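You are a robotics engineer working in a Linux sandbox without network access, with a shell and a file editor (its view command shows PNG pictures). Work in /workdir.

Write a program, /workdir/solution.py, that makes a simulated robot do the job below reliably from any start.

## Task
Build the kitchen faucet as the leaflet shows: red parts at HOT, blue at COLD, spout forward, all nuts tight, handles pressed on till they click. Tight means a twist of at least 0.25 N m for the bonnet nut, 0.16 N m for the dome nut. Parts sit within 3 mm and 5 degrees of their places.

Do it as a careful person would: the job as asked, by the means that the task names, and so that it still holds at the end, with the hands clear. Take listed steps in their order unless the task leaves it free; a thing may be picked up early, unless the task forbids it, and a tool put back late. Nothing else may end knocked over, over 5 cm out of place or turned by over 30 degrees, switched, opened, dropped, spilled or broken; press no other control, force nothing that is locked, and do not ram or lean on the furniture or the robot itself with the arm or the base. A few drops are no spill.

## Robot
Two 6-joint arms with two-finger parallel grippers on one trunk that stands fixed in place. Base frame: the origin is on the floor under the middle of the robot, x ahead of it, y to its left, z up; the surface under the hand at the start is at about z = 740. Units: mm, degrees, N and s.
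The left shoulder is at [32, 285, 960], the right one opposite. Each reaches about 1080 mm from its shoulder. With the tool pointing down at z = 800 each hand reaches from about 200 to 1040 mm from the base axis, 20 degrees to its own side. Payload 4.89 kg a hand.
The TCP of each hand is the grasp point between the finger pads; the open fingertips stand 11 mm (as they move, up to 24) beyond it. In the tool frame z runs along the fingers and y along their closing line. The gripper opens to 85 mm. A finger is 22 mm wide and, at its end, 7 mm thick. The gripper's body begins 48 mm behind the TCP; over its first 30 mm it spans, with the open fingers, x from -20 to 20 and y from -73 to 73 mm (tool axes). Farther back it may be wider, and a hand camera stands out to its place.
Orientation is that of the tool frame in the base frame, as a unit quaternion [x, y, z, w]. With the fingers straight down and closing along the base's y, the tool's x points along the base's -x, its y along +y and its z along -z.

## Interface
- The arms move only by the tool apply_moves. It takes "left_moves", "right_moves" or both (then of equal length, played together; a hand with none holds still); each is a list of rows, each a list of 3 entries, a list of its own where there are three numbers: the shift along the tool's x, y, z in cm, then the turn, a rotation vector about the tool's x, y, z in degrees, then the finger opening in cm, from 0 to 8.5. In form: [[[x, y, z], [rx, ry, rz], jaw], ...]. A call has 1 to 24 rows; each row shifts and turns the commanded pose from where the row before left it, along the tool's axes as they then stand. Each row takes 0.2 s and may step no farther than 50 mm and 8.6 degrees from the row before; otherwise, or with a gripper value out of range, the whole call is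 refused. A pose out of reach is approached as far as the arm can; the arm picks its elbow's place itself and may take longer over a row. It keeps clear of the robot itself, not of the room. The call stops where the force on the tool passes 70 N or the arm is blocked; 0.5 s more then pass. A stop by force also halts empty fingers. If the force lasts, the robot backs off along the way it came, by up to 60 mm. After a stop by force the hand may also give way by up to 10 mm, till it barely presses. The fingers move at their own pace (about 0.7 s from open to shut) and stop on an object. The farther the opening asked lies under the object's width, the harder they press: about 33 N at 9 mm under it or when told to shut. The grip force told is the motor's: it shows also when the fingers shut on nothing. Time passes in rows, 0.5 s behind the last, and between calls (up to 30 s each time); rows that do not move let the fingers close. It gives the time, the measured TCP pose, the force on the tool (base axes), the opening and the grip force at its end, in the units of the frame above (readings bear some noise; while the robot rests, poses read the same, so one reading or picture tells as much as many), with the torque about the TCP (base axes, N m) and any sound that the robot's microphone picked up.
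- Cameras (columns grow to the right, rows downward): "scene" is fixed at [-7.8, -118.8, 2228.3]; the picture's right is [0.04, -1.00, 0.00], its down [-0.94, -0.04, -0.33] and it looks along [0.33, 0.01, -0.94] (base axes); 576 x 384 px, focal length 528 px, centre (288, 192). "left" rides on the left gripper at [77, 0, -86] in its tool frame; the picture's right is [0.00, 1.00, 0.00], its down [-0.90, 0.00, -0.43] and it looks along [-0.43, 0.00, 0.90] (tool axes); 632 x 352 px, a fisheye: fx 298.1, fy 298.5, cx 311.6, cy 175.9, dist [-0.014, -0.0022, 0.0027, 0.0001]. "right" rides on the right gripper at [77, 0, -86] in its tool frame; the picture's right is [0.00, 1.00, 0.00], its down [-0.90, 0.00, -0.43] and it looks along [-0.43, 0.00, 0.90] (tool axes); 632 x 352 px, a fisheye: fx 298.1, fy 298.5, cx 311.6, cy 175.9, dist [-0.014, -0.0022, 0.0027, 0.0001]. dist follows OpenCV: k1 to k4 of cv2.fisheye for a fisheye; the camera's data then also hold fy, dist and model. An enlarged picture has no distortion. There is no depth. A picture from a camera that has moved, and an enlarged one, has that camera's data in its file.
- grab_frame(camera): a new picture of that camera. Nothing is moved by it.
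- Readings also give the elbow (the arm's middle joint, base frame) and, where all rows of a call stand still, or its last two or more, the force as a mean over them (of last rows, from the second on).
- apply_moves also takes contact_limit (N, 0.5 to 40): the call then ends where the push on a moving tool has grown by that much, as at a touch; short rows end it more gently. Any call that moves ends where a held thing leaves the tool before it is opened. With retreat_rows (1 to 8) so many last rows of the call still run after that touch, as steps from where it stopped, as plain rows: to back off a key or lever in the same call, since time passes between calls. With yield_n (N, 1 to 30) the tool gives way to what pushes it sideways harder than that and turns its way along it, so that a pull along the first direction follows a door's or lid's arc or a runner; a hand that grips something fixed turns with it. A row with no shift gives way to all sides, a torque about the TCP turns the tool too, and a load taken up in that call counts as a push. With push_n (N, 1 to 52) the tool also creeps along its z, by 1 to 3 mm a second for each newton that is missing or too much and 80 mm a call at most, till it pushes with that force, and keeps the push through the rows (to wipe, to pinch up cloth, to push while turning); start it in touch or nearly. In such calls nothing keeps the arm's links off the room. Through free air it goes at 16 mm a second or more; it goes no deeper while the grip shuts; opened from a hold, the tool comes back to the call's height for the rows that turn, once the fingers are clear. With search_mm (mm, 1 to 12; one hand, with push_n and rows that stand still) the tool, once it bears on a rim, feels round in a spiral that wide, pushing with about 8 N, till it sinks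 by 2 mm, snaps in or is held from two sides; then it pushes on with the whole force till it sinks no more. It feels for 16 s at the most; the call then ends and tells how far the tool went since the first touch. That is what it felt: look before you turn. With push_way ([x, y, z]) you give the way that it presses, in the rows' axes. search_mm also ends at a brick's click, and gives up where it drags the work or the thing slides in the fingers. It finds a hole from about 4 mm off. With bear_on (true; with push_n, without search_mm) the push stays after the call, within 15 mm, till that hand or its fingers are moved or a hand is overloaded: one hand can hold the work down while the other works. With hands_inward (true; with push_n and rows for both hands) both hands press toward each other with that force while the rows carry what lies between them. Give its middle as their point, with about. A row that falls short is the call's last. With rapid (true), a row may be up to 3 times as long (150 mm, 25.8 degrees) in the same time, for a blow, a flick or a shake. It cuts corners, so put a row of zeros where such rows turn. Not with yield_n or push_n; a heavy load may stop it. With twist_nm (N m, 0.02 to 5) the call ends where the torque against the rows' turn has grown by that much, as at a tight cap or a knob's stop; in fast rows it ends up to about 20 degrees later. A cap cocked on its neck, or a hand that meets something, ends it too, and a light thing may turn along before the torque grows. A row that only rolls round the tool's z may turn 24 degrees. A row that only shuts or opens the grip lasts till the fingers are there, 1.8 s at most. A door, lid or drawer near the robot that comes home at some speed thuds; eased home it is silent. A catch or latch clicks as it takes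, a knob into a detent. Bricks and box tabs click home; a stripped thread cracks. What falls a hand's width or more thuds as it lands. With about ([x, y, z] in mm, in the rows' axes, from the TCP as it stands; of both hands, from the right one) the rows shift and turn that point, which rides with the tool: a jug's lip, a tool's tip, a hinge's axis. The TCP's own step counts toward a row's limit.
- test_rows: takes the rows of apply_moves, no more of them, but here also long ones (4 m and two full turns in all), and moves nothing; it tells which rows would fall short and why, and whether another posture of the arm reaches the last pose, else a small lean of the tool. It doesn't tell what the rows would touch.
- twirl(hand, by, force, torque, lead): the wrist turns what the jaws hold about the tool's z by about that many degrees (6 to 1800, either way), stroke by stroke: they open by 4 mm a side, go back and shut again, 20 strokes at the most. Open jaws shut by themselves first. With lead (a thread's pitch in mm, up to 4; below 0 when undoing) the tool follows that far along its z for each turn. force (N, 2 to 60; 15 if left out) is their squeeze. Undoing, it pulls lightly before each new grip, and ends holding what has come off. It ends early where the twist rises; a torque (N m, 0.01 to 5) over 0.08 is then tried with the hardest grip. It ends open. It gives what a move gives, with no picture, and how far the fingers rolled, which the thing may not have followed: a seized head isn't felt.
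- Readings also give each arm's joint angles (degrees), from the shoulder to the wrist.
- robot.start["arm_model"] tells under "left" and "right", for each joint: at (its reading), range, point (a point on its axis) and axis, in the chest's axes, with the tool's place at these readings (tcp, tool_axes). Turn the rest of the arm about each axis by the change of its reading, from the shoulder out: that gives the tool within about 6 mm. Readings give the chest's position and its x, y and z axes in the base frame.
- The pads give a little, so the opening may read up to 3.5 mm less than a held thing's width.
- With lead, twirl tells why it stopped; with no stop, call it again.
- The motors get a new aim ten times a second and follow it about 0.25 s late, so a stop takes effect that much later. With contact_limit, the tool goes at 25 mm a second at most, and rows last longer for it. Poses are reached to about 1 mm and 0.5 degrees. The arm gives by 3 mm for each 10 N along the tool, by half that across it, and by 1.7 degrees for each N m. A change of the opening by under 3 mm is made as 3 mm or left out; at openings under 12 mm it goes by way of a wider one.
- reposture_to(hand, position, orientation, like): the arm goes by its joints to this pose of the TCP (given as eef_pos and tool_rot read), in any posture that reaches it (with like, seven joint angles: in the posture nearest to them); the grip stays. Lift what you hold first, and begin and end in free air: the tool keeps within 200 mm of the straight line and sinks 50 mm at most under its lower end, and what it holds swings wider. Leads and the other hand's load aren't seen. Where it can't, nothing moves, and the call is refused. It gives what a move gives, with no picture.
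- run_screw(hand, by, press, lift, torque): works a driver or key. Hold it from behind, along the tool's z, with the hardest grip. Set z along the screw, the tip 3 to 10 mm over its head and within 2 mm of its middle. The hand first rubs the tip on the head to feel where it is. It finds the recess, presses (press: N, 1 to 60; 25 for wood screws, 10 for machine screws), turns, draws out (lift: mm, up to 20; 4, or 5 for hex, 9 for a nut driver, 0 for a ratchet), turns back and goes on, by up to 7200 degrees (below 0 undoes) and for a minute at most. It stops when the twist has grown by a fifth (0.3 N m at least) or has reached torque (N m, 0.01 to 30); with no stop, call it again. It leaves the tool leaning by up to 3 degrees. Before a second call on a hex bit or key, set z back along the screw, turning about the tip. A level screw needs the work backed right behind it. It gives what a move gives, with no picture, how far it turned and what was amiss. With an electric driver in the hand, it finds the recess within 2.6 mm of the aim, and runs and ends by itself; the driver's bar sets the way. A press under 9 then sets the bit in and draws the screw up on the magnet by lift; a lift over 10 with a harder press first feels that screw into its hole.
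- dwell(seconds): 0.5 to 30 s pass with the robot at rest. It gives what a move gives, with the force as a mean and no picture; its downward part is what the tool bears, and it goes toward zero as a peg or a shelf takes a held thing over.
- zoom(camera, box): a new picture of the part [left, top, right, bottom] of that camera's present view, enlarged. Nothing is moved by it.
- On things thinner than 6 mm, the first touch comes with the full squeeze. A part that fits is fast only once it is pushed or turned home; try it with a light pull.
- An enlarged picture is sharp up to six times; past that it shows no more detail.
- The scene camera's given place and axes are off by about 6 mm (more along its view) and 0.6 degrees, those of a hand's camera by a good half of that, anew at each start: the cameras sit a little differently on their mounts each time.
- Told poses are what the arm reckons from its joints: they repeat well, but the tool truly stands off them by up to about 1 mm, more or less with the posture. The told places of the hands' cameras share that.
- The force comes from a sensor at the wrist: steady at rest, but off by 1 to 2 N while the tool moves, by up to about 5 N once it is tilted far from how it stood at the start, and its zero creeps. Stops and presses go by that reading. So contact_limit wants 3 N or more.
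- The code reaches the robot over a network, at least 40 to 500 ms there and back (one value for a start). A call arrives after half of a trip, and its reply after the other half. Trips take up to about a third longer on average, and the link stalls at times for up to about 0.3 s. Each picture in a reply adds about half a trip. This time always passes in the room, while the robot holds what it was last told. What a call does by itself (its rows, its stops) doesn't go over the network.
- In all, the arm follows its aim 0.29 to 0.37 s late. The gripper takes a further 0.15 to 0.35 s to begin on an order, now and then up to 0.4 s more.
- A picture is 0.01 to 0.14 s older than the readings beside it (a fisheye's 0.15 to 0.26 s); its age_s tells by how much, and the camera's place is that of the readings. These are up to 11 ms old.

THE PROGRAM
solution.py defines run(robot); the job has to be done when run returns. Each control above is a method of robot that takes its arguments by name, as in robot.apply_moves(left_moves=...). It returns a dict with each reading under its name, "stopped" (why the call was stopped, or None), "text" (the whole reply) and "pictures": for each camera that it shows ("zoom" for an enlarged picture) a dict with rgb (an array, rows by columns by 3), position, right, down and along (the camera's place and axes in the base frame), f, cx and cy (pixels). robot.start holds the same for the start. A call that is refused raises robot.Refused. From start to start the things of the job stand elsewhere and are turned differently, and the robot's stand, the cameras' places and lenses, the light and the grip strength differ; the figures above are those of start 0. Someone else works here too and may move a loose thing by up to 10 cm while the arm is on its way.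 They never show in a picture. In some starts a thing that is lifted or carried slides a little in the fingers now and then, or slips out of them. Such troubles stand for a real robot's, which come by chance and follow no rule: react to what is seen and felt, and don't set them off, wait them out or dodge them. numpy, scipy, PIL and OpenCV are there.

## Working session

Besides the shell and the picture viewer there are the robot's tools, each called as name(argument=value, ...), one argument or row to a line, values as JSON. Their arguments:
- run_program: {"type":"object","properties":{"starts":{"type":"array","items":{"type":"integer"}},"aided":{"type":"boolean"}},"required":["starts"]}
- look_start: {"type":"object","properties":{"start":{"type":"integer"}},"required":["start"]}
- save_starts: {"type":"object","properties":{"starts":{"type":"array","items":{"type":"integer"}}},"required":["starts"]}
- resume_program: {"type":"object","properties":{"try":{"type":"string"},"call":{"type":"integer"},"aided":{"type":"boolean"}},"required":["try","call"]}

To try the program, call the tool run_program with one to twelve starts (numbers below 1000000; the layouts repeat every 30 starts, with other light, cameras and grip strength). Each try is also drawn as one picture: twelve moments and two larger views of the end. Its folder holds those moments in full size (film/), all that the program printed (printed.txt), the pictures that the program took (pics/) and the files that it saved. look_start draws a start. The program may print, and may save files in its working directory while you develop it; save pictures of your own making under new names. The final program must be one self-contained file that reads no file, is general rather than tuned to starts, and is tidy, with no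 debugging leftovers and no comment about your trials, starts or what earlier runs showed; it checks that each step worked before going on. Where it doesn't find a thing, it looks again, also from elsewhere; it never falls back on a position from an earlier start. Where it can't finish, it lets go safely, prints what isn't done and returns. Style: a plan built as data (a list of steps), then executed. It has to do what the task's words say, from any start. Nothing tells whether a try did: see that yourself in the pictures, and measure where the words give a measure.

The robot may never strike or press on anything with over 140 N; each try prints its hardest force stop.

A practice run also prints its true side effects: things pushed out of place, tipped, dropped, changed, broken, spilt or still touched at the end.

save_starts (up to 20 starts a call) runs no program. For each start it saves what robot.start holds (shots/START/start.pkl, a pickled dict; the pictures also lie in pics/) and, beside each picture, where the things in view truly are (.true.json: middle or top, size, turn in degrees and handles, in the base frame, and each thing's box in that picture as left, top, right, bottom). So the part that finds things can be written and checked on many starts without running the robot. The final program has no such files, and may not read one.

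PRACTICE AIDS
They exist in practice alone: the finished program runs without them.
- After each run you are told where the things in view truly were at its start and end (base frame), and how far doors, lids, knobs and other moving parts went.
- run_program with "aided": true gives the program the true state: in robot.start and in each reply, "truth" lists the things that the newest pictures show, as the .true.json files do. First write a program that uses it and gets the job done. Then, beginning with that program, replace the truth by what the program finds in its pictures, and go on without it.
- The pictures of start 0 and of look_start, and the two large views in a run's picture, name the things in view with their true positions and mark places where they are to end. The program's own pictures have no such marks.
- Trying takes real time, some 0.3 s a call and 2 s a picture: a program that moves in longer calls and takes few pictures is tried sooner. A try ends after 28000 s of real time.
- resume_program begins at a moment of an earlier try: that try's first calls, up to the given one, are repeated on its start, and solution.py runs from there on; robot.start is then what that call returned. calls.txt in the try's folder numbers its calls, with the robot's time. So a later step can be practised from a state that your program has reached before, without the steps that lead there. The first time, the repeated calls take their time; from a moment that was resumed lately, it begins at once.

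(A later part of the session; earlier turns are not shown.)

```bash
cd /workdir; cat dev/src/00_head* dev/src/10_hand* dev/src/20_shapes*
```

```text
"""Builds the kitchen faucet as its leaflet shows.

Lengths are in mm, angles in degrees, forces in N; places are in the base frame.
"""
import contextlib
import functools
import heapq
import itertools
from dataclasses import dataclass, field

import cv2
import numpy as np
from scipy import ndimage
from scipy.optimize import least_squares
from scipy.spatial.transform import Rotation

TABLE = 740.0
UP = np.array([0.0, 0.0, 1.0])
DOWNWARD = np.diag([-1.0, 1.0, -1.0])


class Setback(Exception):
    """Something did not work out; the step may be tried again."""


# ---------------------------------------------------------------- geometry

def turn(vector):
    """Rotation matrix of a rotation vector."""
    return Rotation.from_rotvec(np.asarray(vector, float), degrees=True).as_matrix()


def turn_of(matrix):
    return Rotation.from_matrix(matrix).as_rotvec(degrees=True)


def unit(vector):
    vector = np.asarray(vector, float)
    return vector / np.maximum(np.linalg.norm(vector, axis=-1, keepdims=True), 1e-9)


def wrap(angle):
    return (angle + 180.0) % 360.0 - 180.0


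def heading(vector):
    return np.degrees(np.arctan2(vector[..., 1], vector[..., 0]))


def angle_between(a, b):
    return np.degrees(np.arccos(np.clip(np.sum(unit(a) * unit(b), -1), -1.0, 1.0)))


def swing(a, b, short=0.0):
    """The least rotation that takes direction a to direction b, or to within short of it."""
    axis = np.cross(a, b)
    if np.linalg.norm(axis) < 1e-6:
        axis = np.cross(a, [0.6, 0.48, 0.64])
    return turn(unit(axis) * max(angle_between(a, b) - short, 0.0))


def at(place, z):
    return np.array([place[0], place[1], z], float)


def gap(a, b):
    """Level distance between places."""
    return np.linalg.norm(np.asarray(a)[..., :2] - np.asarray(b)[..., :2], axis=-1)


def ramp(values, start, end):
    return np.clip((values - start) / (end - start), 0.0, 1.0)


def subdivided(line, step):
    """The points of a line, with more between them so that none is over a step from the next."""
    pieces = [np.linspace(a, b, int(np.linalg.norm(b - a) / step) + 1, endpoint=False) for a, b in zip(line, line[1:])]
    return np.vstack(pieces + [line[-1:]])


def circle_points(circles, count):
    """Points round circles (radius, height) about the z axis."""
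    angles = np.linspace(0, 2 * np.pi, count, endpoint=False)
    return np.vstack([np.stack(np.broadcast_arrays(r * np.cos(angles), r * np.sin(angles), z), -1) for r, z in circles])


def level_grid(middle, half_x, half_y, step, z, yaw=0.0):
    """Points of a level rectangle, rows along its x and columns along its y."""
    x, y = np.meshgrid(np.arange(-half_x, half_x + 1e-6, step), np.arange(-half_y, half_y + 1e-6, step),
                       indexing="ij")
    return at(middle, z) + np.stack([x, y, np.zeros_like(x)], -1) @ turn(UP * yaw).T


def tool(yaw=0.0, lean=0.0):
    """Tool axes with the fingers down; a lean swings their tips away from the camera's side."""
    return turn(UP * yaw) @ turn([0.0, -lean, 0.0]) @ DOWNWARD


def yaw_of(axes):
    """How far tool axes are turned about the vertical, whatever their lean."""
    x, z = axes[..., 0], axes[..., 2]
    return heading(-x - x[..., 2:] * (z - UP) / np.maximum(1 - z[..., 2:], 1e-6))


@dataclass
class Pose:
    """Place and axes of a tool or of a shape's foot; match is how well pictures bore it out."""
    place: np.ndarray
    axes: np.ndarray = field(default_factory=lambda: np.eye(3))
    match: float = 0.0

    @property
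    def axis(self):
        return self.axes[:, 2]

    @property
    def tilt(self):
        return angle_between(self.axis, UP)

    @property
    def sure(self):
        return self.match > 0.55

    @property
    def inverse(self):
        return self.relative(Pose(np.zeros(3)))

    def apply(self, points):
        return self.place + np.asarray(points, float) @ self.axes.T

    def local(self, points):
        return (points - self.place) @ self.axes

    def carrying(self, inner):
        """A pose that is given in this one's axes, in the base frame."""
        return Pose(self.apply(inner.place), self.axes @ inner.axes, inner.match)

    def relative(self, outer):
        """A pose of the base frame in this one's axes."""
        return Pose(self.local(outer.place), self.axes.T @ outer.axes, outer.match)

    def moved(self, twist):
        return Pose(self.place + twist[:3], turn(np.degrees(twist[3:])) @ self.axes, self.match)


def best_of(poses):
    return max(poses, key=lambda pose: pose.match)


# ---------------------------------------------------------------- pictures

CAMERA_PLACE = np.array([76.7, 0.0, -86.1])
CAMERA_AXES = turn([0.0, -25.5, 0.0]) @ np.array([[0.0, -1.0, 0.0], [1.0, 0.0, 0.0], [0.0, 0.0, 1.0]])


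def sample(image, pixels):
    pixels = pixels.astype(np.float32)
    return cv2.remap(image, pixels[..., 0], pixels[..., 1], cv2.INTER_LINEAR, borderMode=cv2.BORDER_REPLICATE)


class View:
    """An enlarged picture of a hand camera, with the hand's pose and opening.

    screens: things that are known to stand in the picture and hide what lies behind them.
    """

    def __init__(self, picture, opening, mount):
        self.rgb = np.asarray(picture["rgb"])
        self.focal = picture["f"]
        self.middle = np.array([picture["cx"], picture["cy"]]) - 0.5
        u, _, v = np.linalg.svd(np.array([picture[key] for key in ("right", "down", "along")]).T)
        self.tool_axes = u @ v @ CAMERA_AXES.T
        self.tool_place = np.array(picture["position"]) - self.tool_axes @ CAMERA_PLACE
        self.opening, self.screens = opening, []
        self.mount_at(mount)

    def smoothed(self, sigma):
        """The picture's square root, which evens out light and shade, blurred by about sigma; and the grain left."""
        return self.blurred(round(2 * np.log2(max(sigma, 0.9))))

    @functools.lru_cache(12)
    def blurred(self, level):
        image = cv2.GaussianBlur(np.sqrt(self.rgb + np.float32(10)), (0, 0), 2 ** (level / 2))
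        return image, float(np.median(np.linalg.norm(np.gradient(image[::5], axis=1), axis=-1)))

    def mount_at(self, mount):
        """Places the camera on the tool, given its shift and turn from the drawing."""
        self.place = self.tool_place + self.tool_axes @ (CAMERA_PLACE + mount[:3])
        self.axes = self.tool_axes @ turn(mount[3:]) @ CAMERA_AXES

    def project(self, points):
        local = (points - self.place) @ self.axes
        return self.middle + self.focal * local[..., :2] / np.maximum(local[..., 2:], 1e-3)

    def on_level(self, pixels, z):
        """Where the rays through the pixels meet the height z."""
        flat = (np.asarray(pixels, float) - self.middle) / self.focal
        rays = np.concatenate([flat, np.ones_like(flat[..., :1])], -1) @ self.axes.T
        return self.place + rays * (z - self.place[2]) / rays[..., 2:]


# ---------------------------------------------------------------- hands

def tip_length(opening):
    """How far the fingertips stand beyond the TCP."""
    return float(np.interp(opening, [10, 20, 30, 40, 50, 60, 70, 85],
                           [24.6, 24.4, 23.8, 22.8, 21.2, 19.2, 16.5, 11.1]))


class Hand:
    """One arm with its gripper and camera.

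    aim: the pose that it was last told, about which the joints' steps scatter the tool.
    held: the pose of its load in the tool's axes.
    """

    def __init__(self, robot, name):
        self.robot, self.name = robot, name
        self.side = 1.0 if name == "left" else -1.0
        self.lens = robot.start["pictures"][name]
        self.base = np.add(robot.start["chest position"], robot.start["arm_model"][name]["point"][0])
        self.mount = np.zeros(6)
        self.jaw = 85.0
        self.load = self.held = None
        self.clicks = 0
        self.read(robot.start)

    def read(self, reply):
        self.place = np.array(reply[self.name + "_eef_pos"], float)
        self.axes = Rotation.from_quat(reply[self.name + "_tool_rot"]).as_matrix()
        self.opening = reply[self.name + "_opening"]
        self.clicks += "snap" in reply["text"]
        self.aim = self.pose
        return reply

    def expect(self, aim, travel=0.0):
        """Takes a pose for the aim; the readings count the more against it, the longer the way was."""
        shift, spin = self.place - aim.place, turn_of(aim.axes.T @ self.axes)
        if np.linalg.norm(shift) < 2.5 and np.linalg.norm(spin) < 0.6:
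            self.aim = Pose(aim.place + min(0.25 + travel / 150, 1.0) * shift, aim.axes @ turn(0.25 * spin))

    @property
    def pose(self):
        return Pose(self.place, self.axes)

    @property
    def load_pose(self):
        return self.pose.carrying(self.held)

    @property
    def gripping(self):
        return self.opening > self.jaw + 1.0

    def wrist(self, places, axes):
        """For tool poses: the wrist's first joint, the way to it from the last one, and the axes of the arm's plane."""
        lasts = places - 242.0 * axes[..., 2]
        aside = self.side * np.degrees(np.arcsin(np.minimum(134 / gap(lasts, self.base), 1)))
        planes = turn(np.multiply.outer(heading(lasts - self.base) + aside, UP))
        backs = unit(np.cross(planes[..., 1], axes[..., 2]))
        return lasts + 100.0 * backs, backs, planes

    def twist(self, places, axes):
        """How far the wrist's last joint stands from the middle of its range."""
        return heading(np.einsum("...i,...ij->...j", self.wrist(places, axes)[1], axes))

    def strain(self, places, axes):
        """A cost that rises toward the arm's limits and the other shoulder; above 20 it probably can't get there."""
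        wrists, _, planes = self.wrist(places, axes)
        ahead, above = np.sum((wrists - self.base) * planes[..., 0], -1), wrists[..., 2] - self.base[2]
        spares = [(ahead - np.interp(above, [40, 140], [150, 70])) / 25, (806 - np.hypot(ahead, above)) / 50,
                  (169 - np.abs(self.twist(places, axes))) / 25,
                  (gap(places - 142.0 * axes[..., 2], [147, -317 * self.side]) - 135) / 60]
        return sum(2 * ramp(spare, 1, 0) + 25 * (spare < 0) - 10 * np.minimum(spare, 0) for spare in spares)

    def between(self, start, end, places, shares):
        """Tool axes on the way between two poses, such that the wrist stays within its range."""
        def bearing(points):
            return heading(self.wrist(points, DOWNWARD)[2][..., 0])

        twists = np.array([self.twist(pose.place, pose.axes) for pose in (start, end)])
        twists += wrap([yaw_of(pose.axes) - bearing(pose.place) for pose in (start, end)] - twists)
        upright = [turn(-UP * yaw_of(pose.axes)) @ pose.axes for pose in (start, end)]
        tilt = turn_of(upright[0].T @ upright[1])
        yaws = bearing(places) + np.interp(shares, [0, 1], twists)
        return turn(yaws[:, None] * UP) @ upright[0] @ turn(shares[:, None] * tilt)

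    def rows(self, stops, stride, swivel=8.0):
        """Rows that lead straight from each pose of stops to the next."""
        rows, last = [], self.aim
        for stop in stops:
            shift, spin = stop.place - last.place, turn_of(last.axes.T @ stop.axes)
            count = int(np.ceil(max(np.linalg.norm(shift) / stride, np.linalg.norm(spin) / swivel, 0.5)))
            for k in range(count):
                axes = last.axes @ turn(spin * k / count)
                rows.append([(shift @ axes / count / 10).tolist(), (spin / count).tolist(), self.jaw / 10])
            last = stop
        return rows

    def reaches(self, route, stops):
        """Whether the arm can follow a route and then go through some further poses."""
        sparse = route[:-1:len(route) // 14 + 1] + route[-1:] + stops
        try:
            reply = self.robot.test_rows(**{self.name + "_moves": self.rows(sparse, 1000.0, 170.0)})
        except self.robot.Refused:
            return False
        return "fall short" not in reply["text"]

    def play(self, rows, **options):
        for first in range(0, len(rows), 24):
            reply = self.read(self.robot.apply_moves(**{self.name + "_moves": rows[first:first + 24]}, **options))
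            if self.load and not self.gripping:
                raise Setback(f"the {self.load.name} slipped out of the {self.name} hand")
            if reply["stopped"]:
                break
        return reply

    def still(self, count):
        return [[[0, 0, 0], [0, 0, 0], self.jaw / 10]] * count

    def follow(self, stops, stride=45.0, leeway=6.0):
        """Moves through free air and comes to rest at the last pose."""
        travel = np.linalg.norm(stops[-1].place - self.place)
        reply = self.play(self.rows(stops, stride) + self.still(2))
        if reply["stopped"]:
            raise Setback(f"the {self.name} hand was stopped: {reply['stopped']}")
        if np.linalg.norm(self.place - stops[-1].place) > leeway:
            raise Setback(f"the {self.name} hand fell short")
        self.expect(stops[-1], travel)

    def shift(self, vector):
        self.follow([Pose(self.aim.place + vector, self.aim.axes)], 15.0, leeway=25.0)

    def feel(self, vector, limit=4.0):
        """Moves slowly till a touch; tells whether there was one."""
        start, way = self.aim, unit(vector)
        touched = self.play(self.rows([Pose(start.place + vector, start.axes)], 3.0), contact_limit=limit)["stopped"]
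        self.expect(Pose(start.place + (way * (way @ (self.place - start.place)) if touched else vector), start.axes))
        return bool(touched)

    def set_jaw(self, opening):
        aim, self.jaw = self.aim, float(np.clip(opening, 0.0, 85.0))
        self.play(self.still(1))
        self.expect(aim)

    def look(self, point, radius):
        """An enlarged picture that shows about that radius round a point."""
        axes = self.axes @ turn(self.mount[3:]) @ CAMERA_AXES
        local = (point - self.place - self.axes @ (CAMERA_PLACE + self.mount[:3])) @ axes
        off_axis = np.arctan2(np.hypot(*local[:2]), local[2])
        middle = np.array([self.lens["cx"], self.lens["cy"]]) + self.lens["f"] * off_axis * unit(local[:2])
        half = max(self.lens["f"] * np.arctan(radius / np.linalg.norm(local)), 52.0)
        size = np.array(self.lens["rgb"].shape[1::-1])
        half = np.minimum(half, size / 2)
        middle = np.clip(middle, half, size - half)
        box = [int(round(edge)) for edge in (*(middle - half), *(middle + half))]
        return View(self.robot.zoom(camera=self.name, box=box)["pictures"]["zoom"], self.opening, self.mount)


# ---------------------------------------------------------------- shapes and their fit to pictures

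def directions(count):
    """Unit vectors spread evenly over the sphere, from the top down."""
    z, angles = np.linspace(1, -1, count), 2.39996 * np.arange(count)
    return np.stack([np.sqrt(1 - z ** 2) * np.cos(angles), np.sqrt(1 - z ** 2) * np.sin(angles), z], -1)


class Shape:
    """A turned part.

    outline: its section as (radius, height), from the foot outward and up.
    circles: the sharp edges and colour borders that show in pictures.
    tube: points (x, y, z, radius) along a pipe that is joined to it; the core is the shape without it.
    blur: how far its edges may show off their places, as they do on a pipe that mirrors what is round it.
    """
    GRAIN = 0.1

    def __init__(self, outline, circles, tube=(), spacing=2.0):
        self.outline = np.array(outline, float)
        self.circles, self.spacing = circles, spacing
        self.radius, self.height = self.outline.max(0)
        section = np.zeros((int(self.height / self.GRAIN) + 3, int(self.radius / self.GRAIN) + 3), np.uint8)
        cv2.fillPoly(section, [np.round(self.outline / self.GRAIN + [0, 1]).astype(np.int32)], 1)
        self.section = cv2.erode(section, np.ones((5, 5))) > 0
        self.tube = np.array(tube, float).reshape(-1, 4)
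        self.core, self.blur = (Shape(outline, circles), 1.2) if tube else (self, 0.0)
        self.skeleton = np.vstack([[0, 0, self.height / 2], subdivided(self.tube, 8.0)[:, :3]])
        self.middle = (self.skeleton.min(0) + self.skeleton.max(0)) / 2
        self.size = float(np.linalg.norm(self.surface(3.0) - self.middle, axis=-1).max())

    @functools.cache
    def surface(self, step):
        """Points all over the shape, about a step apart."""
        def turned(section):
            return circle_points(subdivided(np.array(section), step), int(2 * np.pi * np.max(section, 0)[0] / step))

        return np.vstack([turned([*self.outline, self.outline[0]])] + [
            a[:3] + turned([(a[3], 0), (b[3], np.linalg.norm((b - a)[:3]))]) @ swing(UP, (b - a)[:3]).T
            for a, b in zip(self.tube, self.tube[1:])])

    def contains(self, points):
        rows = np.clip(points[..., 2] / self.GRAIN + 1, 0, self.section.shape[0] - 1).astype(int)
        columns = np.hypot(points[..., 0], points[..., 1]) / self.GRAIN
        inside = self.section[rows, np.minimum(columns, self.section.shape[1] - 1).astype(int)]
        for a, b in zip(self.tube, self.tube[1:]):
            share = np.clip((points - a[:3]) @ (b - a)[:3] / np.sum((b - a)[:3] ** 2), 0, 1)[..., None]
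            nearest = a + share * (b - a)
            inside |= np.linalg.norm(points - nearest[..., :3], axis=-1) < nearest[..., 3] - 0.7
        return inside

    def hides(self, points, eye):
        sight = points[:, None] + unit(eye - points)[:, None] * np.geomspace(0.4, 70, 26)[:, None]
        return self.contains(sight).any(1)

    def edges(self, eye):
        """Points and tangents of the edges that show from a place, all in the shape's axes."""
        points = [circle_points([(r, z)], max(16, int(2 * np.pi * r / self.spacing))) for r, z in self.circles]
        tangents = [unit(np.cross(UP, circle)) for circle in points]
        walls = [(np.array([0, 0, a[1], a[0]]), np.array([0, 0, b[1], b[0]]))
                 for a, b in zip(self.outline, self.outline[1:]) if b[1] - a[1] > 2.5 and a[0] == b[0]]
        for a, b in walls + list(zip(self.tube, self.tube[1:])):
            along = unit((b - a)[:3])
            count = max(1, int(np.linalg.norm((b - a)[:3]) / self.spacing))
            core = a + (b - a) * ((np.arange(count) + 0.5) / count)[:, None]
            toward = eye - core[0, :3]
            toward -= along * (toward @ along)
            sine = core[:, 3:] / max(np.linalg.norm(toward), 1e-6)
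            if sine.max() < 0.9:
                for way in (1, -1):
                    outward = sine * unit(toward) + way * np.sqrt(1 - sine ** 2) * np.cross(along, unit(toward))
                    points.append(core[:, :3] + core[:, 3:] * outward)
                    tangents.append(np.tile(along, (count, 1)))
        points, tangents = np.concatenate(points), np.concatenate(tangents)
        shown = ~self.hides(points, eye)
        return points[shown], tangents[shown]


def finger_boxes(opening):
    """The gripper as boxes (low corner, high corner) in the tool's axes."""
    tip, half = tip_length(opening), opening / 2
    right = [([-11.5, half, tip - 40], [11.5, half + 7.5, tip]),
             ([-11.5, half + 7, tip - 45], [11.5, half + 15.5, tip - 7]),
             ([-19.5, half + 4, -60], [19.5, min(half + 30, 73), tip - 36])]
    left = [([a[0], -b[1], a[2]], [b[0], -a[1], b[2]]) for a, b in right]
    return np.array(right + left + [([-38, -64, -110], [30, 64, -50])])


def shown_in(view, points, shape, margin=1.0):
    """Which points of a shape lie in the picture, and neither behind the gripper nor behind another thing."""
    pixels = view.project(points)
    shown = np.all((pixels > 3) & (pixels < np.array(view.rgb.shape[1::-1]) - 4), axis=-1)
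    eye = (view.place - view.tool_place) @ view.tool_axes
    rays = (points - view.place) @ view.tool_axes
    rays = np.where(np.abs(rays) < 1e-6, 1e-6, rays)
    for low, high in finger_boxes(view.opening):
        a, b = (low - margin - eye) / rays, (high + margin - eye) / rays
        enter, leave = np.minimum(a, b).max(-1), np.maximum(a, b).min(-1)
        shown &= ~((enter < leave) & (enter < 1) & (leave > 0))
    for screen in view.screens:
        if screen.shape.core is not shape.core:
            shown &= ~screen.shape.core.hides(screen.pose.local(points), screen.pose.local(view.place))
    return shown


def shown_edges(shape, pose, view):
    points, tangents = shape.edges(pose.local(view.place))
    points, tangents = pose.apply(points), tangents @ pose.axes.T
    shown = shown_in(view, points, shape)
    return points[shown], tangents[shown]


def edge_strength(change, grain):
    change = np.maximum(change - 1.5 * grain, 0)
    return change / (change + 0.3)


def edge_profiles(shape, pose, views, offsets):
    """Edge strength across every shown edge point, and how each point moves with a twist of the pose."""
    strengths, slopes = [], []
    step = offsets[1] - offsets[0]
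    for view in views:
        points, tangents = shown_edges(shape, pose, view)
        if not len(points):
            continue
        across = unit(np.cross(tangents, points - view.place))
        pixel = np.linalg.norm(pose.place - view.place) / view.focal
        image, grain = view.smoothed(0.8 * step / pixel)
        lines = points[:, None] + across[:, None] * offsets[:, None]
        colours = sum(sample(image, view.project(lines + shift * pixel * tangents[:, None]))
                      for shift in (-5.0, -2.5, 0.0, 2.5, 5.0)) / 5
        change = np.linalg.norm(np.gradient(colours, axis=1), axis=-1)
        strengths.append(edge_strength(change * max(1.0, pixel / step), grain * max(1.0, step / pixel)))
        slopes.append(np.hstack([across, np.cross(points - pose.place, across)]))
    if not strengths:
        return np.zeros((1, len(offsets))), np.zeros((1, 6))
    return np.concatenate(strengths), np.concatenate(slopes)


@functools.lru_cache(4)
def edge_maps(view, shrink):
    """Edge strength in eight directions over a shrunk picture; smooth shading counts for nothing."""
    image, grain = view.smoothed(0.8 * shrink)
    down, right = np.gradient(cv2.resize(image, None, fx=1 / shrink, fy=1 / shrink), axis=(0, 1))
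    changes = np.array([np.linalg.norm(right * np.cos(angle) + down * np.sin(angle), axis=-1)
                        for angle in np.float32(np.arange(8) * np.pi / 8)])
    strengths = edge_strength(changes - 0.5 * np.roll(changes, 4, 0), grain * shrink)
    return np.pad(strengths - ndimage.grey_opening(strengths, size=(1, 7, 7)), [(0, 0), (1, 1), (1, 1)])


def slides(shape, pose, views, count, reach, rise=0.0, ground=None):
    """The best few distinct shifts of a pose: level within reach, up or down within rise, or resting on a ground."""
    step = max(0.4, (reach + rise) / 16) if reach < 25 else 1.6
    shifts = level_grid([0, 0], reach, reach, step, 0.0).reshape(-1, 3)
    shifts = np.vstack([shifts + UP * z for z in np.linspace(-rise, rise, 2 * int(0.4 * rise / step) + 1)])
    if ground:
        points = pose.apply(shape.surface(4.0))
        points = points[::len(points) // 100 + 1]
        shifts[:, 2] = np.max(ground.under(points + shifts[:, None]) - points[:, 2], 1)
    scores, total = np.zeros(len(shifts)), 0
    for view in views:
        points, tangents = (every[::len(every) // 150 + 1] for every in shown_edges(shape, pose, view))
        shrink = max(1, round(step * view.focal / np.linalg.norm(pose.place - view.place)))
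        maps = edge_maps(view, shrink)
        ways = np.round(heading(view.project(points + tangents) - view.project(points)) / 22.5 + 4).astype(int) % 8
        pixels = np.clip((view.project(points + shifts[:, None]) + 0.5) / shrink + 1, 0, np.array(maps.shape[:0:-1]) - 1)
        scores += maps[ways, pixels[..., 1].astype(int), pixels[..., 0].astype(int)].sum(1)
        total += len(points)
    found = []
    for _ in range(count):
        best = shifts[scores.argmax()]
        found.append(Pose(pose.place + best, pose.axes, float(scores.max()) / max(total, 1)))
        scores[np.linalg.norm(shifts - best, axis=1) < 2.5 * step] = 0
    return found


LEVEL = np.eye(6)[:2]
SHIFT = np.eye(6)[:3]
FREE = np.eye(6)


def refine(shape, pose, views, freedom=LEVEL, windows=(1.2, 0.8, 0.5, 0.35)):
    """Draws a pose onto the nearest edges, moving it only by the twists in freedom.

    Its match is the share of the edge points that are met beyond chance, with all directions counting alike.
    """
    damping = np.diag(np.abs(freedom) @ [0.02, 0.02, 0.02, 20, 20, 20])
    pixel = min(np.linalg.norm(pose.place - view.place) / view.focal for view in views)
    for window in windows:
        window = max(window, 1.2 * pixel, shape.blur)
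        offsets = np.linspace(-3 * window, 3 * window, 31)
        strengths, slopes = edge_profiles(shape, pose, views, offsets)
        peaks = strengths - ndimage.grey_opening(strengths, size=(1, 21))
        peaks *= strengths >= ndimage.maximum_filter1d(strengths, 3, axis=1)
        peaks[:, [0, -1]] = 0
        ways = np.round(heading(slopes) / 30).astype(int) % 6
        slopes, twist, rows = slopes @ freedom.T, np.zeros(len(freedom)), np.arange(len(peaks))
        for _ in range(8):
            pulls = peaks * np.exp(-0.5 * ((offsets - (slopes @ twist)[:, None]) / window) ** 2)
            best = pulls.argmax(1)
            before, on, after = (strengths[rows, np.clip(best + k, 0, 30)] for k in (-1, 0, 1))
            fraction = 0.5 * (after - before) / np.maximum(2 * on - before - after, 1e-6)
            targets = offsets[best] + np.clip(fraction, -0.5, 0.5) * (offsets[1] - offsets[0])
            errors = targets - slopes @ twist
            weights = pulls[rows, best] / (1 + (2 * errors / window) ** 2)
            twist = np.linalg.solve(slopes.T * weights @ slopes + damping, slopes.T * weights @ targets)
        pose = pose.moved(twist @ freedom)
    met = (peaks[rows, best] > 0.2) & (np.abs(errors) < window)
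    weights = 1 / np.maximum(np.bincount(ways)[ways], 4)
    pose.match = float(ramp(met @ weights / max(weights.sum(), 5.5), 0.3 * shape.blur, 1.0))
    return pose


def seek(shape, pose, views, reach, rise=0.0, freedom=LEVEL, windows=(1.2, 0.8, 0.5, 0.35)):
    """The best fit of a shape within reach of a pose."""
    return best_of(refine(shape, guess, views, freedom, windows) for guess in slides(shape, pose, views, 3, reach, rise))
```

```bash
cd /workdir; cat dev/src/25_parts* dev/src/28_chart*
```

```text
# ---------------------------------------------------------------- the parts

WASHER = Shape([(3.9, 0), (9.7, 0), (9.7, 5.9), (3.9, 5.9)], [(3.9, 0), (9.7, 0), (9.7, 5.9), (3.9, 5.9)], spacing=1.2)
CARTRIDGE = Shape(
    [(0, 0), (8.5, 0), (10, 1.5), (10, 14), (13.5, 14), (13.5, 17), (7, 17), (7, 31), (6, 32), (4, 32), (4, 43.5),
     (2.8, 45), (0, 45)],
    [(10, 1.5), (13.5, 14), (13.5, 17), (7, 17), (7, 31), (6, 32), (2.8, 45)], spacing=1.5)
BONNET = Shape([(17, 0), (19.5, 0), (19.5, 14), (18.5, 15), (8, 15), (8, 12), (15.5, 12), (15.5, 1.5)],
               [(19.5, 0), (19.5, 14), (18.5, 15), (8, 15), (8, 12), (17, 0), (15.5, 1.5)])
COVER = Shape([(23, 0), (24.7, 0), (24.7, 31.5), (20.6, 35.5), (7.8, 35.5), (7.8, 33), (21.5, 33), (21.5, 1.5)],
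              [(24.7, 0), (24.7, 31.5), (20.6, 35.5), (7.8, 35.5), (23, 0), (21.5, 1.5)])
HANDLE = Shape([(5.3, 0), (12, 0), (12, 6), (22.5, 6), (22.5, 22), (18, 26), (0, 26), (0, 13), (5.3, 13)],
               [(22.5, 6), (22.5, 11), (22.5, 17), (22.5, 22), (12, 26), (5.3, 0), (12, 0), (12, 6)])
RING = Shape([(11.7, 0), (18, 0), (18, 4), (11.7, 4)], [(11.7, 0), (18, 0), (18, 4), (11.7, 4)])
DOME = Shape([(12, 0), (18, 0), (18, 16), (14, 20.5), (8, 22.3), (0, 23), (0, 12), (10.5, 12), (10.5, 1.5)],
             [(18, 0), (18, 16), (12, 0), (10.5, 1.5)])
SPOUT = Shape([(12.4, 0), (18.3, 0), (19, 0.7), (19, 29.3), (18.3, 30), (12.4, 30), (11.7, 29.3), (11.7, 0.7)],
              [(11.7, 0.7), (19, 0.7), (19, 29.3), (12.4, 30)],
              tube=[(19, 0, 15.2, 8.2), (45, 0, 16, 8.2), (142.5, 0, 63.2, 8.2), (158, 0, 62.6, 8.2),
                    (163, 0, 60.3, 8.2), (165, 0, 55, 8.2), (165, 0, 43, 8.2), (165, 0, 42.9, 12), (165, 0, 29.5, 12)])
VALVE = Shape([(0, 0), (14.8, 0), (14.8, 22.4), (13.5, 24), (11.8, 24), (10.6, 22.6), (10.6, 4), (0, 4)],
              [(14.8, 22.4), (13.5, 24), (11.8, 24), (10.6, 22.6)], spacing=1.5)
POST = Shape([(0, 0), (11, 0), (11, 36.5), (9.4, 37), (9.4, 46), (8, 48), (0, 48)], [(9.4, 46), (8, 48)], spacing=1.2)


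# ---------------------------------------------------------------- the chart of the table

GREEN, GREY, WOOD, BRASS, RED, BLUE, BLACK, SEEN, WHITE = range(9)


def chroma(rgb):
    """Redness, blueness and lightness on a logarithmic scale."""
    red, green, blue = np.moveaxis(np.log(rgb + np.float32(6)), -1, 0)
    return np.stack([red - green, blue - green, green], -1)


def tints(rgb):
    """For each paint, which pixels of a close view may show it."""
    red, blue, light = np.moveaxis(chroma(rgb), -1, 0)
    grey = (red < 0.4) & (np.abs(blue) < 0.35)
    return {BRASS: (blue < -0.3) & (red < 0.7), RED: red > 0.35, BLUE: blue > 0.22, GREY: grey,
            BLACK: grey & (light < 4.3), WHITE: grey & (light > 4.6) & (red > -0.17)}


def colour_classes(view):
    """How far each pixel belongs to each colour, in 255ths, judged against the green table round it."""
    seen = unhidden(view)
    values = chroma(cv2.GaussianBlur(view.rgb, (0, 0), 0.6))
    table = np.median(values[(values[..., 0] < -0.07) & (values[..., 2] > 3.8) & (seen > 0)], axis=0)
    values = values - table
    red, blue, light = np.moveaxis(values, -1, 0)
    for _ in range(2):
        bare = (seen * (red + blue < 0.08) * (np.abs(red - blue) < 0.25) * (light > -1.0)).astype(np.float32)
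        nearby = cv2.stackBlur(np.dstack([bare[..., None] * values, bare]), (121, 121))
        red, blue, light = np.moveaxis(values - nearby[..., :3] / (nearby[..., 3:] + 0.02), -1, 0)
    plain = ramp(red - blue, 0.5, 0.36) * ramp(blue, 0.35, 0.25)
    classes = [
        ramp(red + blue, 0.11, 0.06) * plain,
        ramp(red + blue, 0.06, 0.11) * plain * ramp(light, -1.0, -0.7),
        ramp(red - blue, 0.36, 0.5) * ramp(red, 0.9, 0.7) * ramp(blue, -0.7, -0.5),
        ramp(blue, -0.5, -0.8) * ramp(red, 1.1, 0.8),
        ramp(red, 0.65, 0.9),
        ramp(blue, 0.25, 0.45),
        ramp(red + blue, 0.02, 0.1) * plain * ramp(light, -0.55, -0.9),
        np.ones_like(light)]
    return np.stack([(255 * share).astype(np.uint8) * seen for share in classes], -1)


def unhidden(view):
    """A mask of the pixels that the gripper leaves free."""
    mask = np.ones(view.rgb.shape[:2], np.uint8)
    for low, high in finger_boxes(view.opening):
        corners = np.array(list(itertools.product(*zip(np.maximum(low - 3, [-99, -99, -70]), high + 3))))
        pixels = view.project(view.tool_place + corners @ view.tool_axes.T)
        cv2.fillConvexPoly(mask, cv2.convexHull(np.clip(pixels, -9000, 9000).astype(np.int32)), 0)
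    return mask


def band(inner, outer):
    return lambda x, y: (np.hypot(x, y) >= inner) & (np.hypot(x, y) <= outer)


def patch(middle_x, middle_y, half_x, half_y):
    return lambda x, y: (np.abs(x - middle_x) <= half_x) & (np.abs(y - middle_y) <= half_y)


def frame(half_x, half_y, width):
    outer, inner = patch(0, 0, half_x + width, half_y + width), patch(0, 0, half_x, half_y)
    return lambda x, y: outer(x, y) & ~inner(x, y)


class Chart:
    """The colours of several views, laid onto level planes and fused."""

    def __init__(self, views):
        self.views = views
        self.classes = [colour_classes(view) for view in views]

    def colours(self, points):
        """Colour classes at points (rows, columns, 3); views from straight above count most."""
        total = np.zeros(points.shape[:2] + (SEEN + 1,), np.float32)
        for view, classes in zip(self.views, self.classes):
            pixels = view.project(points).astype(np.float32)
            weight = np.exp(-np.linalg.norm((points - view.place)[..., :2], axis=-1) / 45).astype(np.float32)
            for first in (0, 4):
                total[..., first:first + 4] += weight[..., None] * cv2.remap(
                    classes[..., first:first + 4], pixels[..., 0], pixels[..., 1], cv2.INTER_LINEAR)
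        return total / np.maximum(total[..., SEEN:], 2e-3)

    def search(self, pattern, z, yaws, extent, allowed):
        """The pose of a flat pattern at the height z, first roughly anywhere and then finely."""
        middle, half, step, spin = at([600, 0], z), (500, 720), 6.0, 6.0
        for _ in range(2):
            grid = level_grid(middle, *half, step, z)
            colours = self.colours(grid)
            barred, best = ~allowed(grid), None
            for yaw in np.arange(yaws[0], yaws[1] + 0.1, spin):
                scores = correlate(colours, pattern, step, extent, yaw) - barred
                if best is None or scores.max() > best.match:
                    best = Pose(grid.reshape(-1, 3)[scores.argmax()], turn(UP * yaw), float(scores.max()))
            yaw = heading(best.axes[:, 0])
            middle, half, step, spin, yaws = best.place, (extent + 14,) * 2, 2.0, 1.0, (yaw - 5, yaw + 5)
        return best


def correlate(colours, pattern, step, extent, yaw=0.0):
    """Scores a pattern, a list of (region, {colour: weight}), at every point of a grid."""
    half = step * np.ceil(extent / step)
    x, y, _ = np.moveaxis(level_grid([0, 0], half, half, step, 0.0, -yaw), -1, 0)
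    kernels = {}
    for region, weights in pattern:
        inside = region(x, y).astype(np.float32)
        for colour, weight in weights.items():
            kernels[colour] = kernels.get(colour, 0) + inside * (weight / max(float(inside.sum()), 1.0))
    return sum(cv2.filter2D(colours[..., colour], -1, kernel, borderType=cv2.BORDER_CONSTANT)
               for colour, kernel in kernels.items())
```

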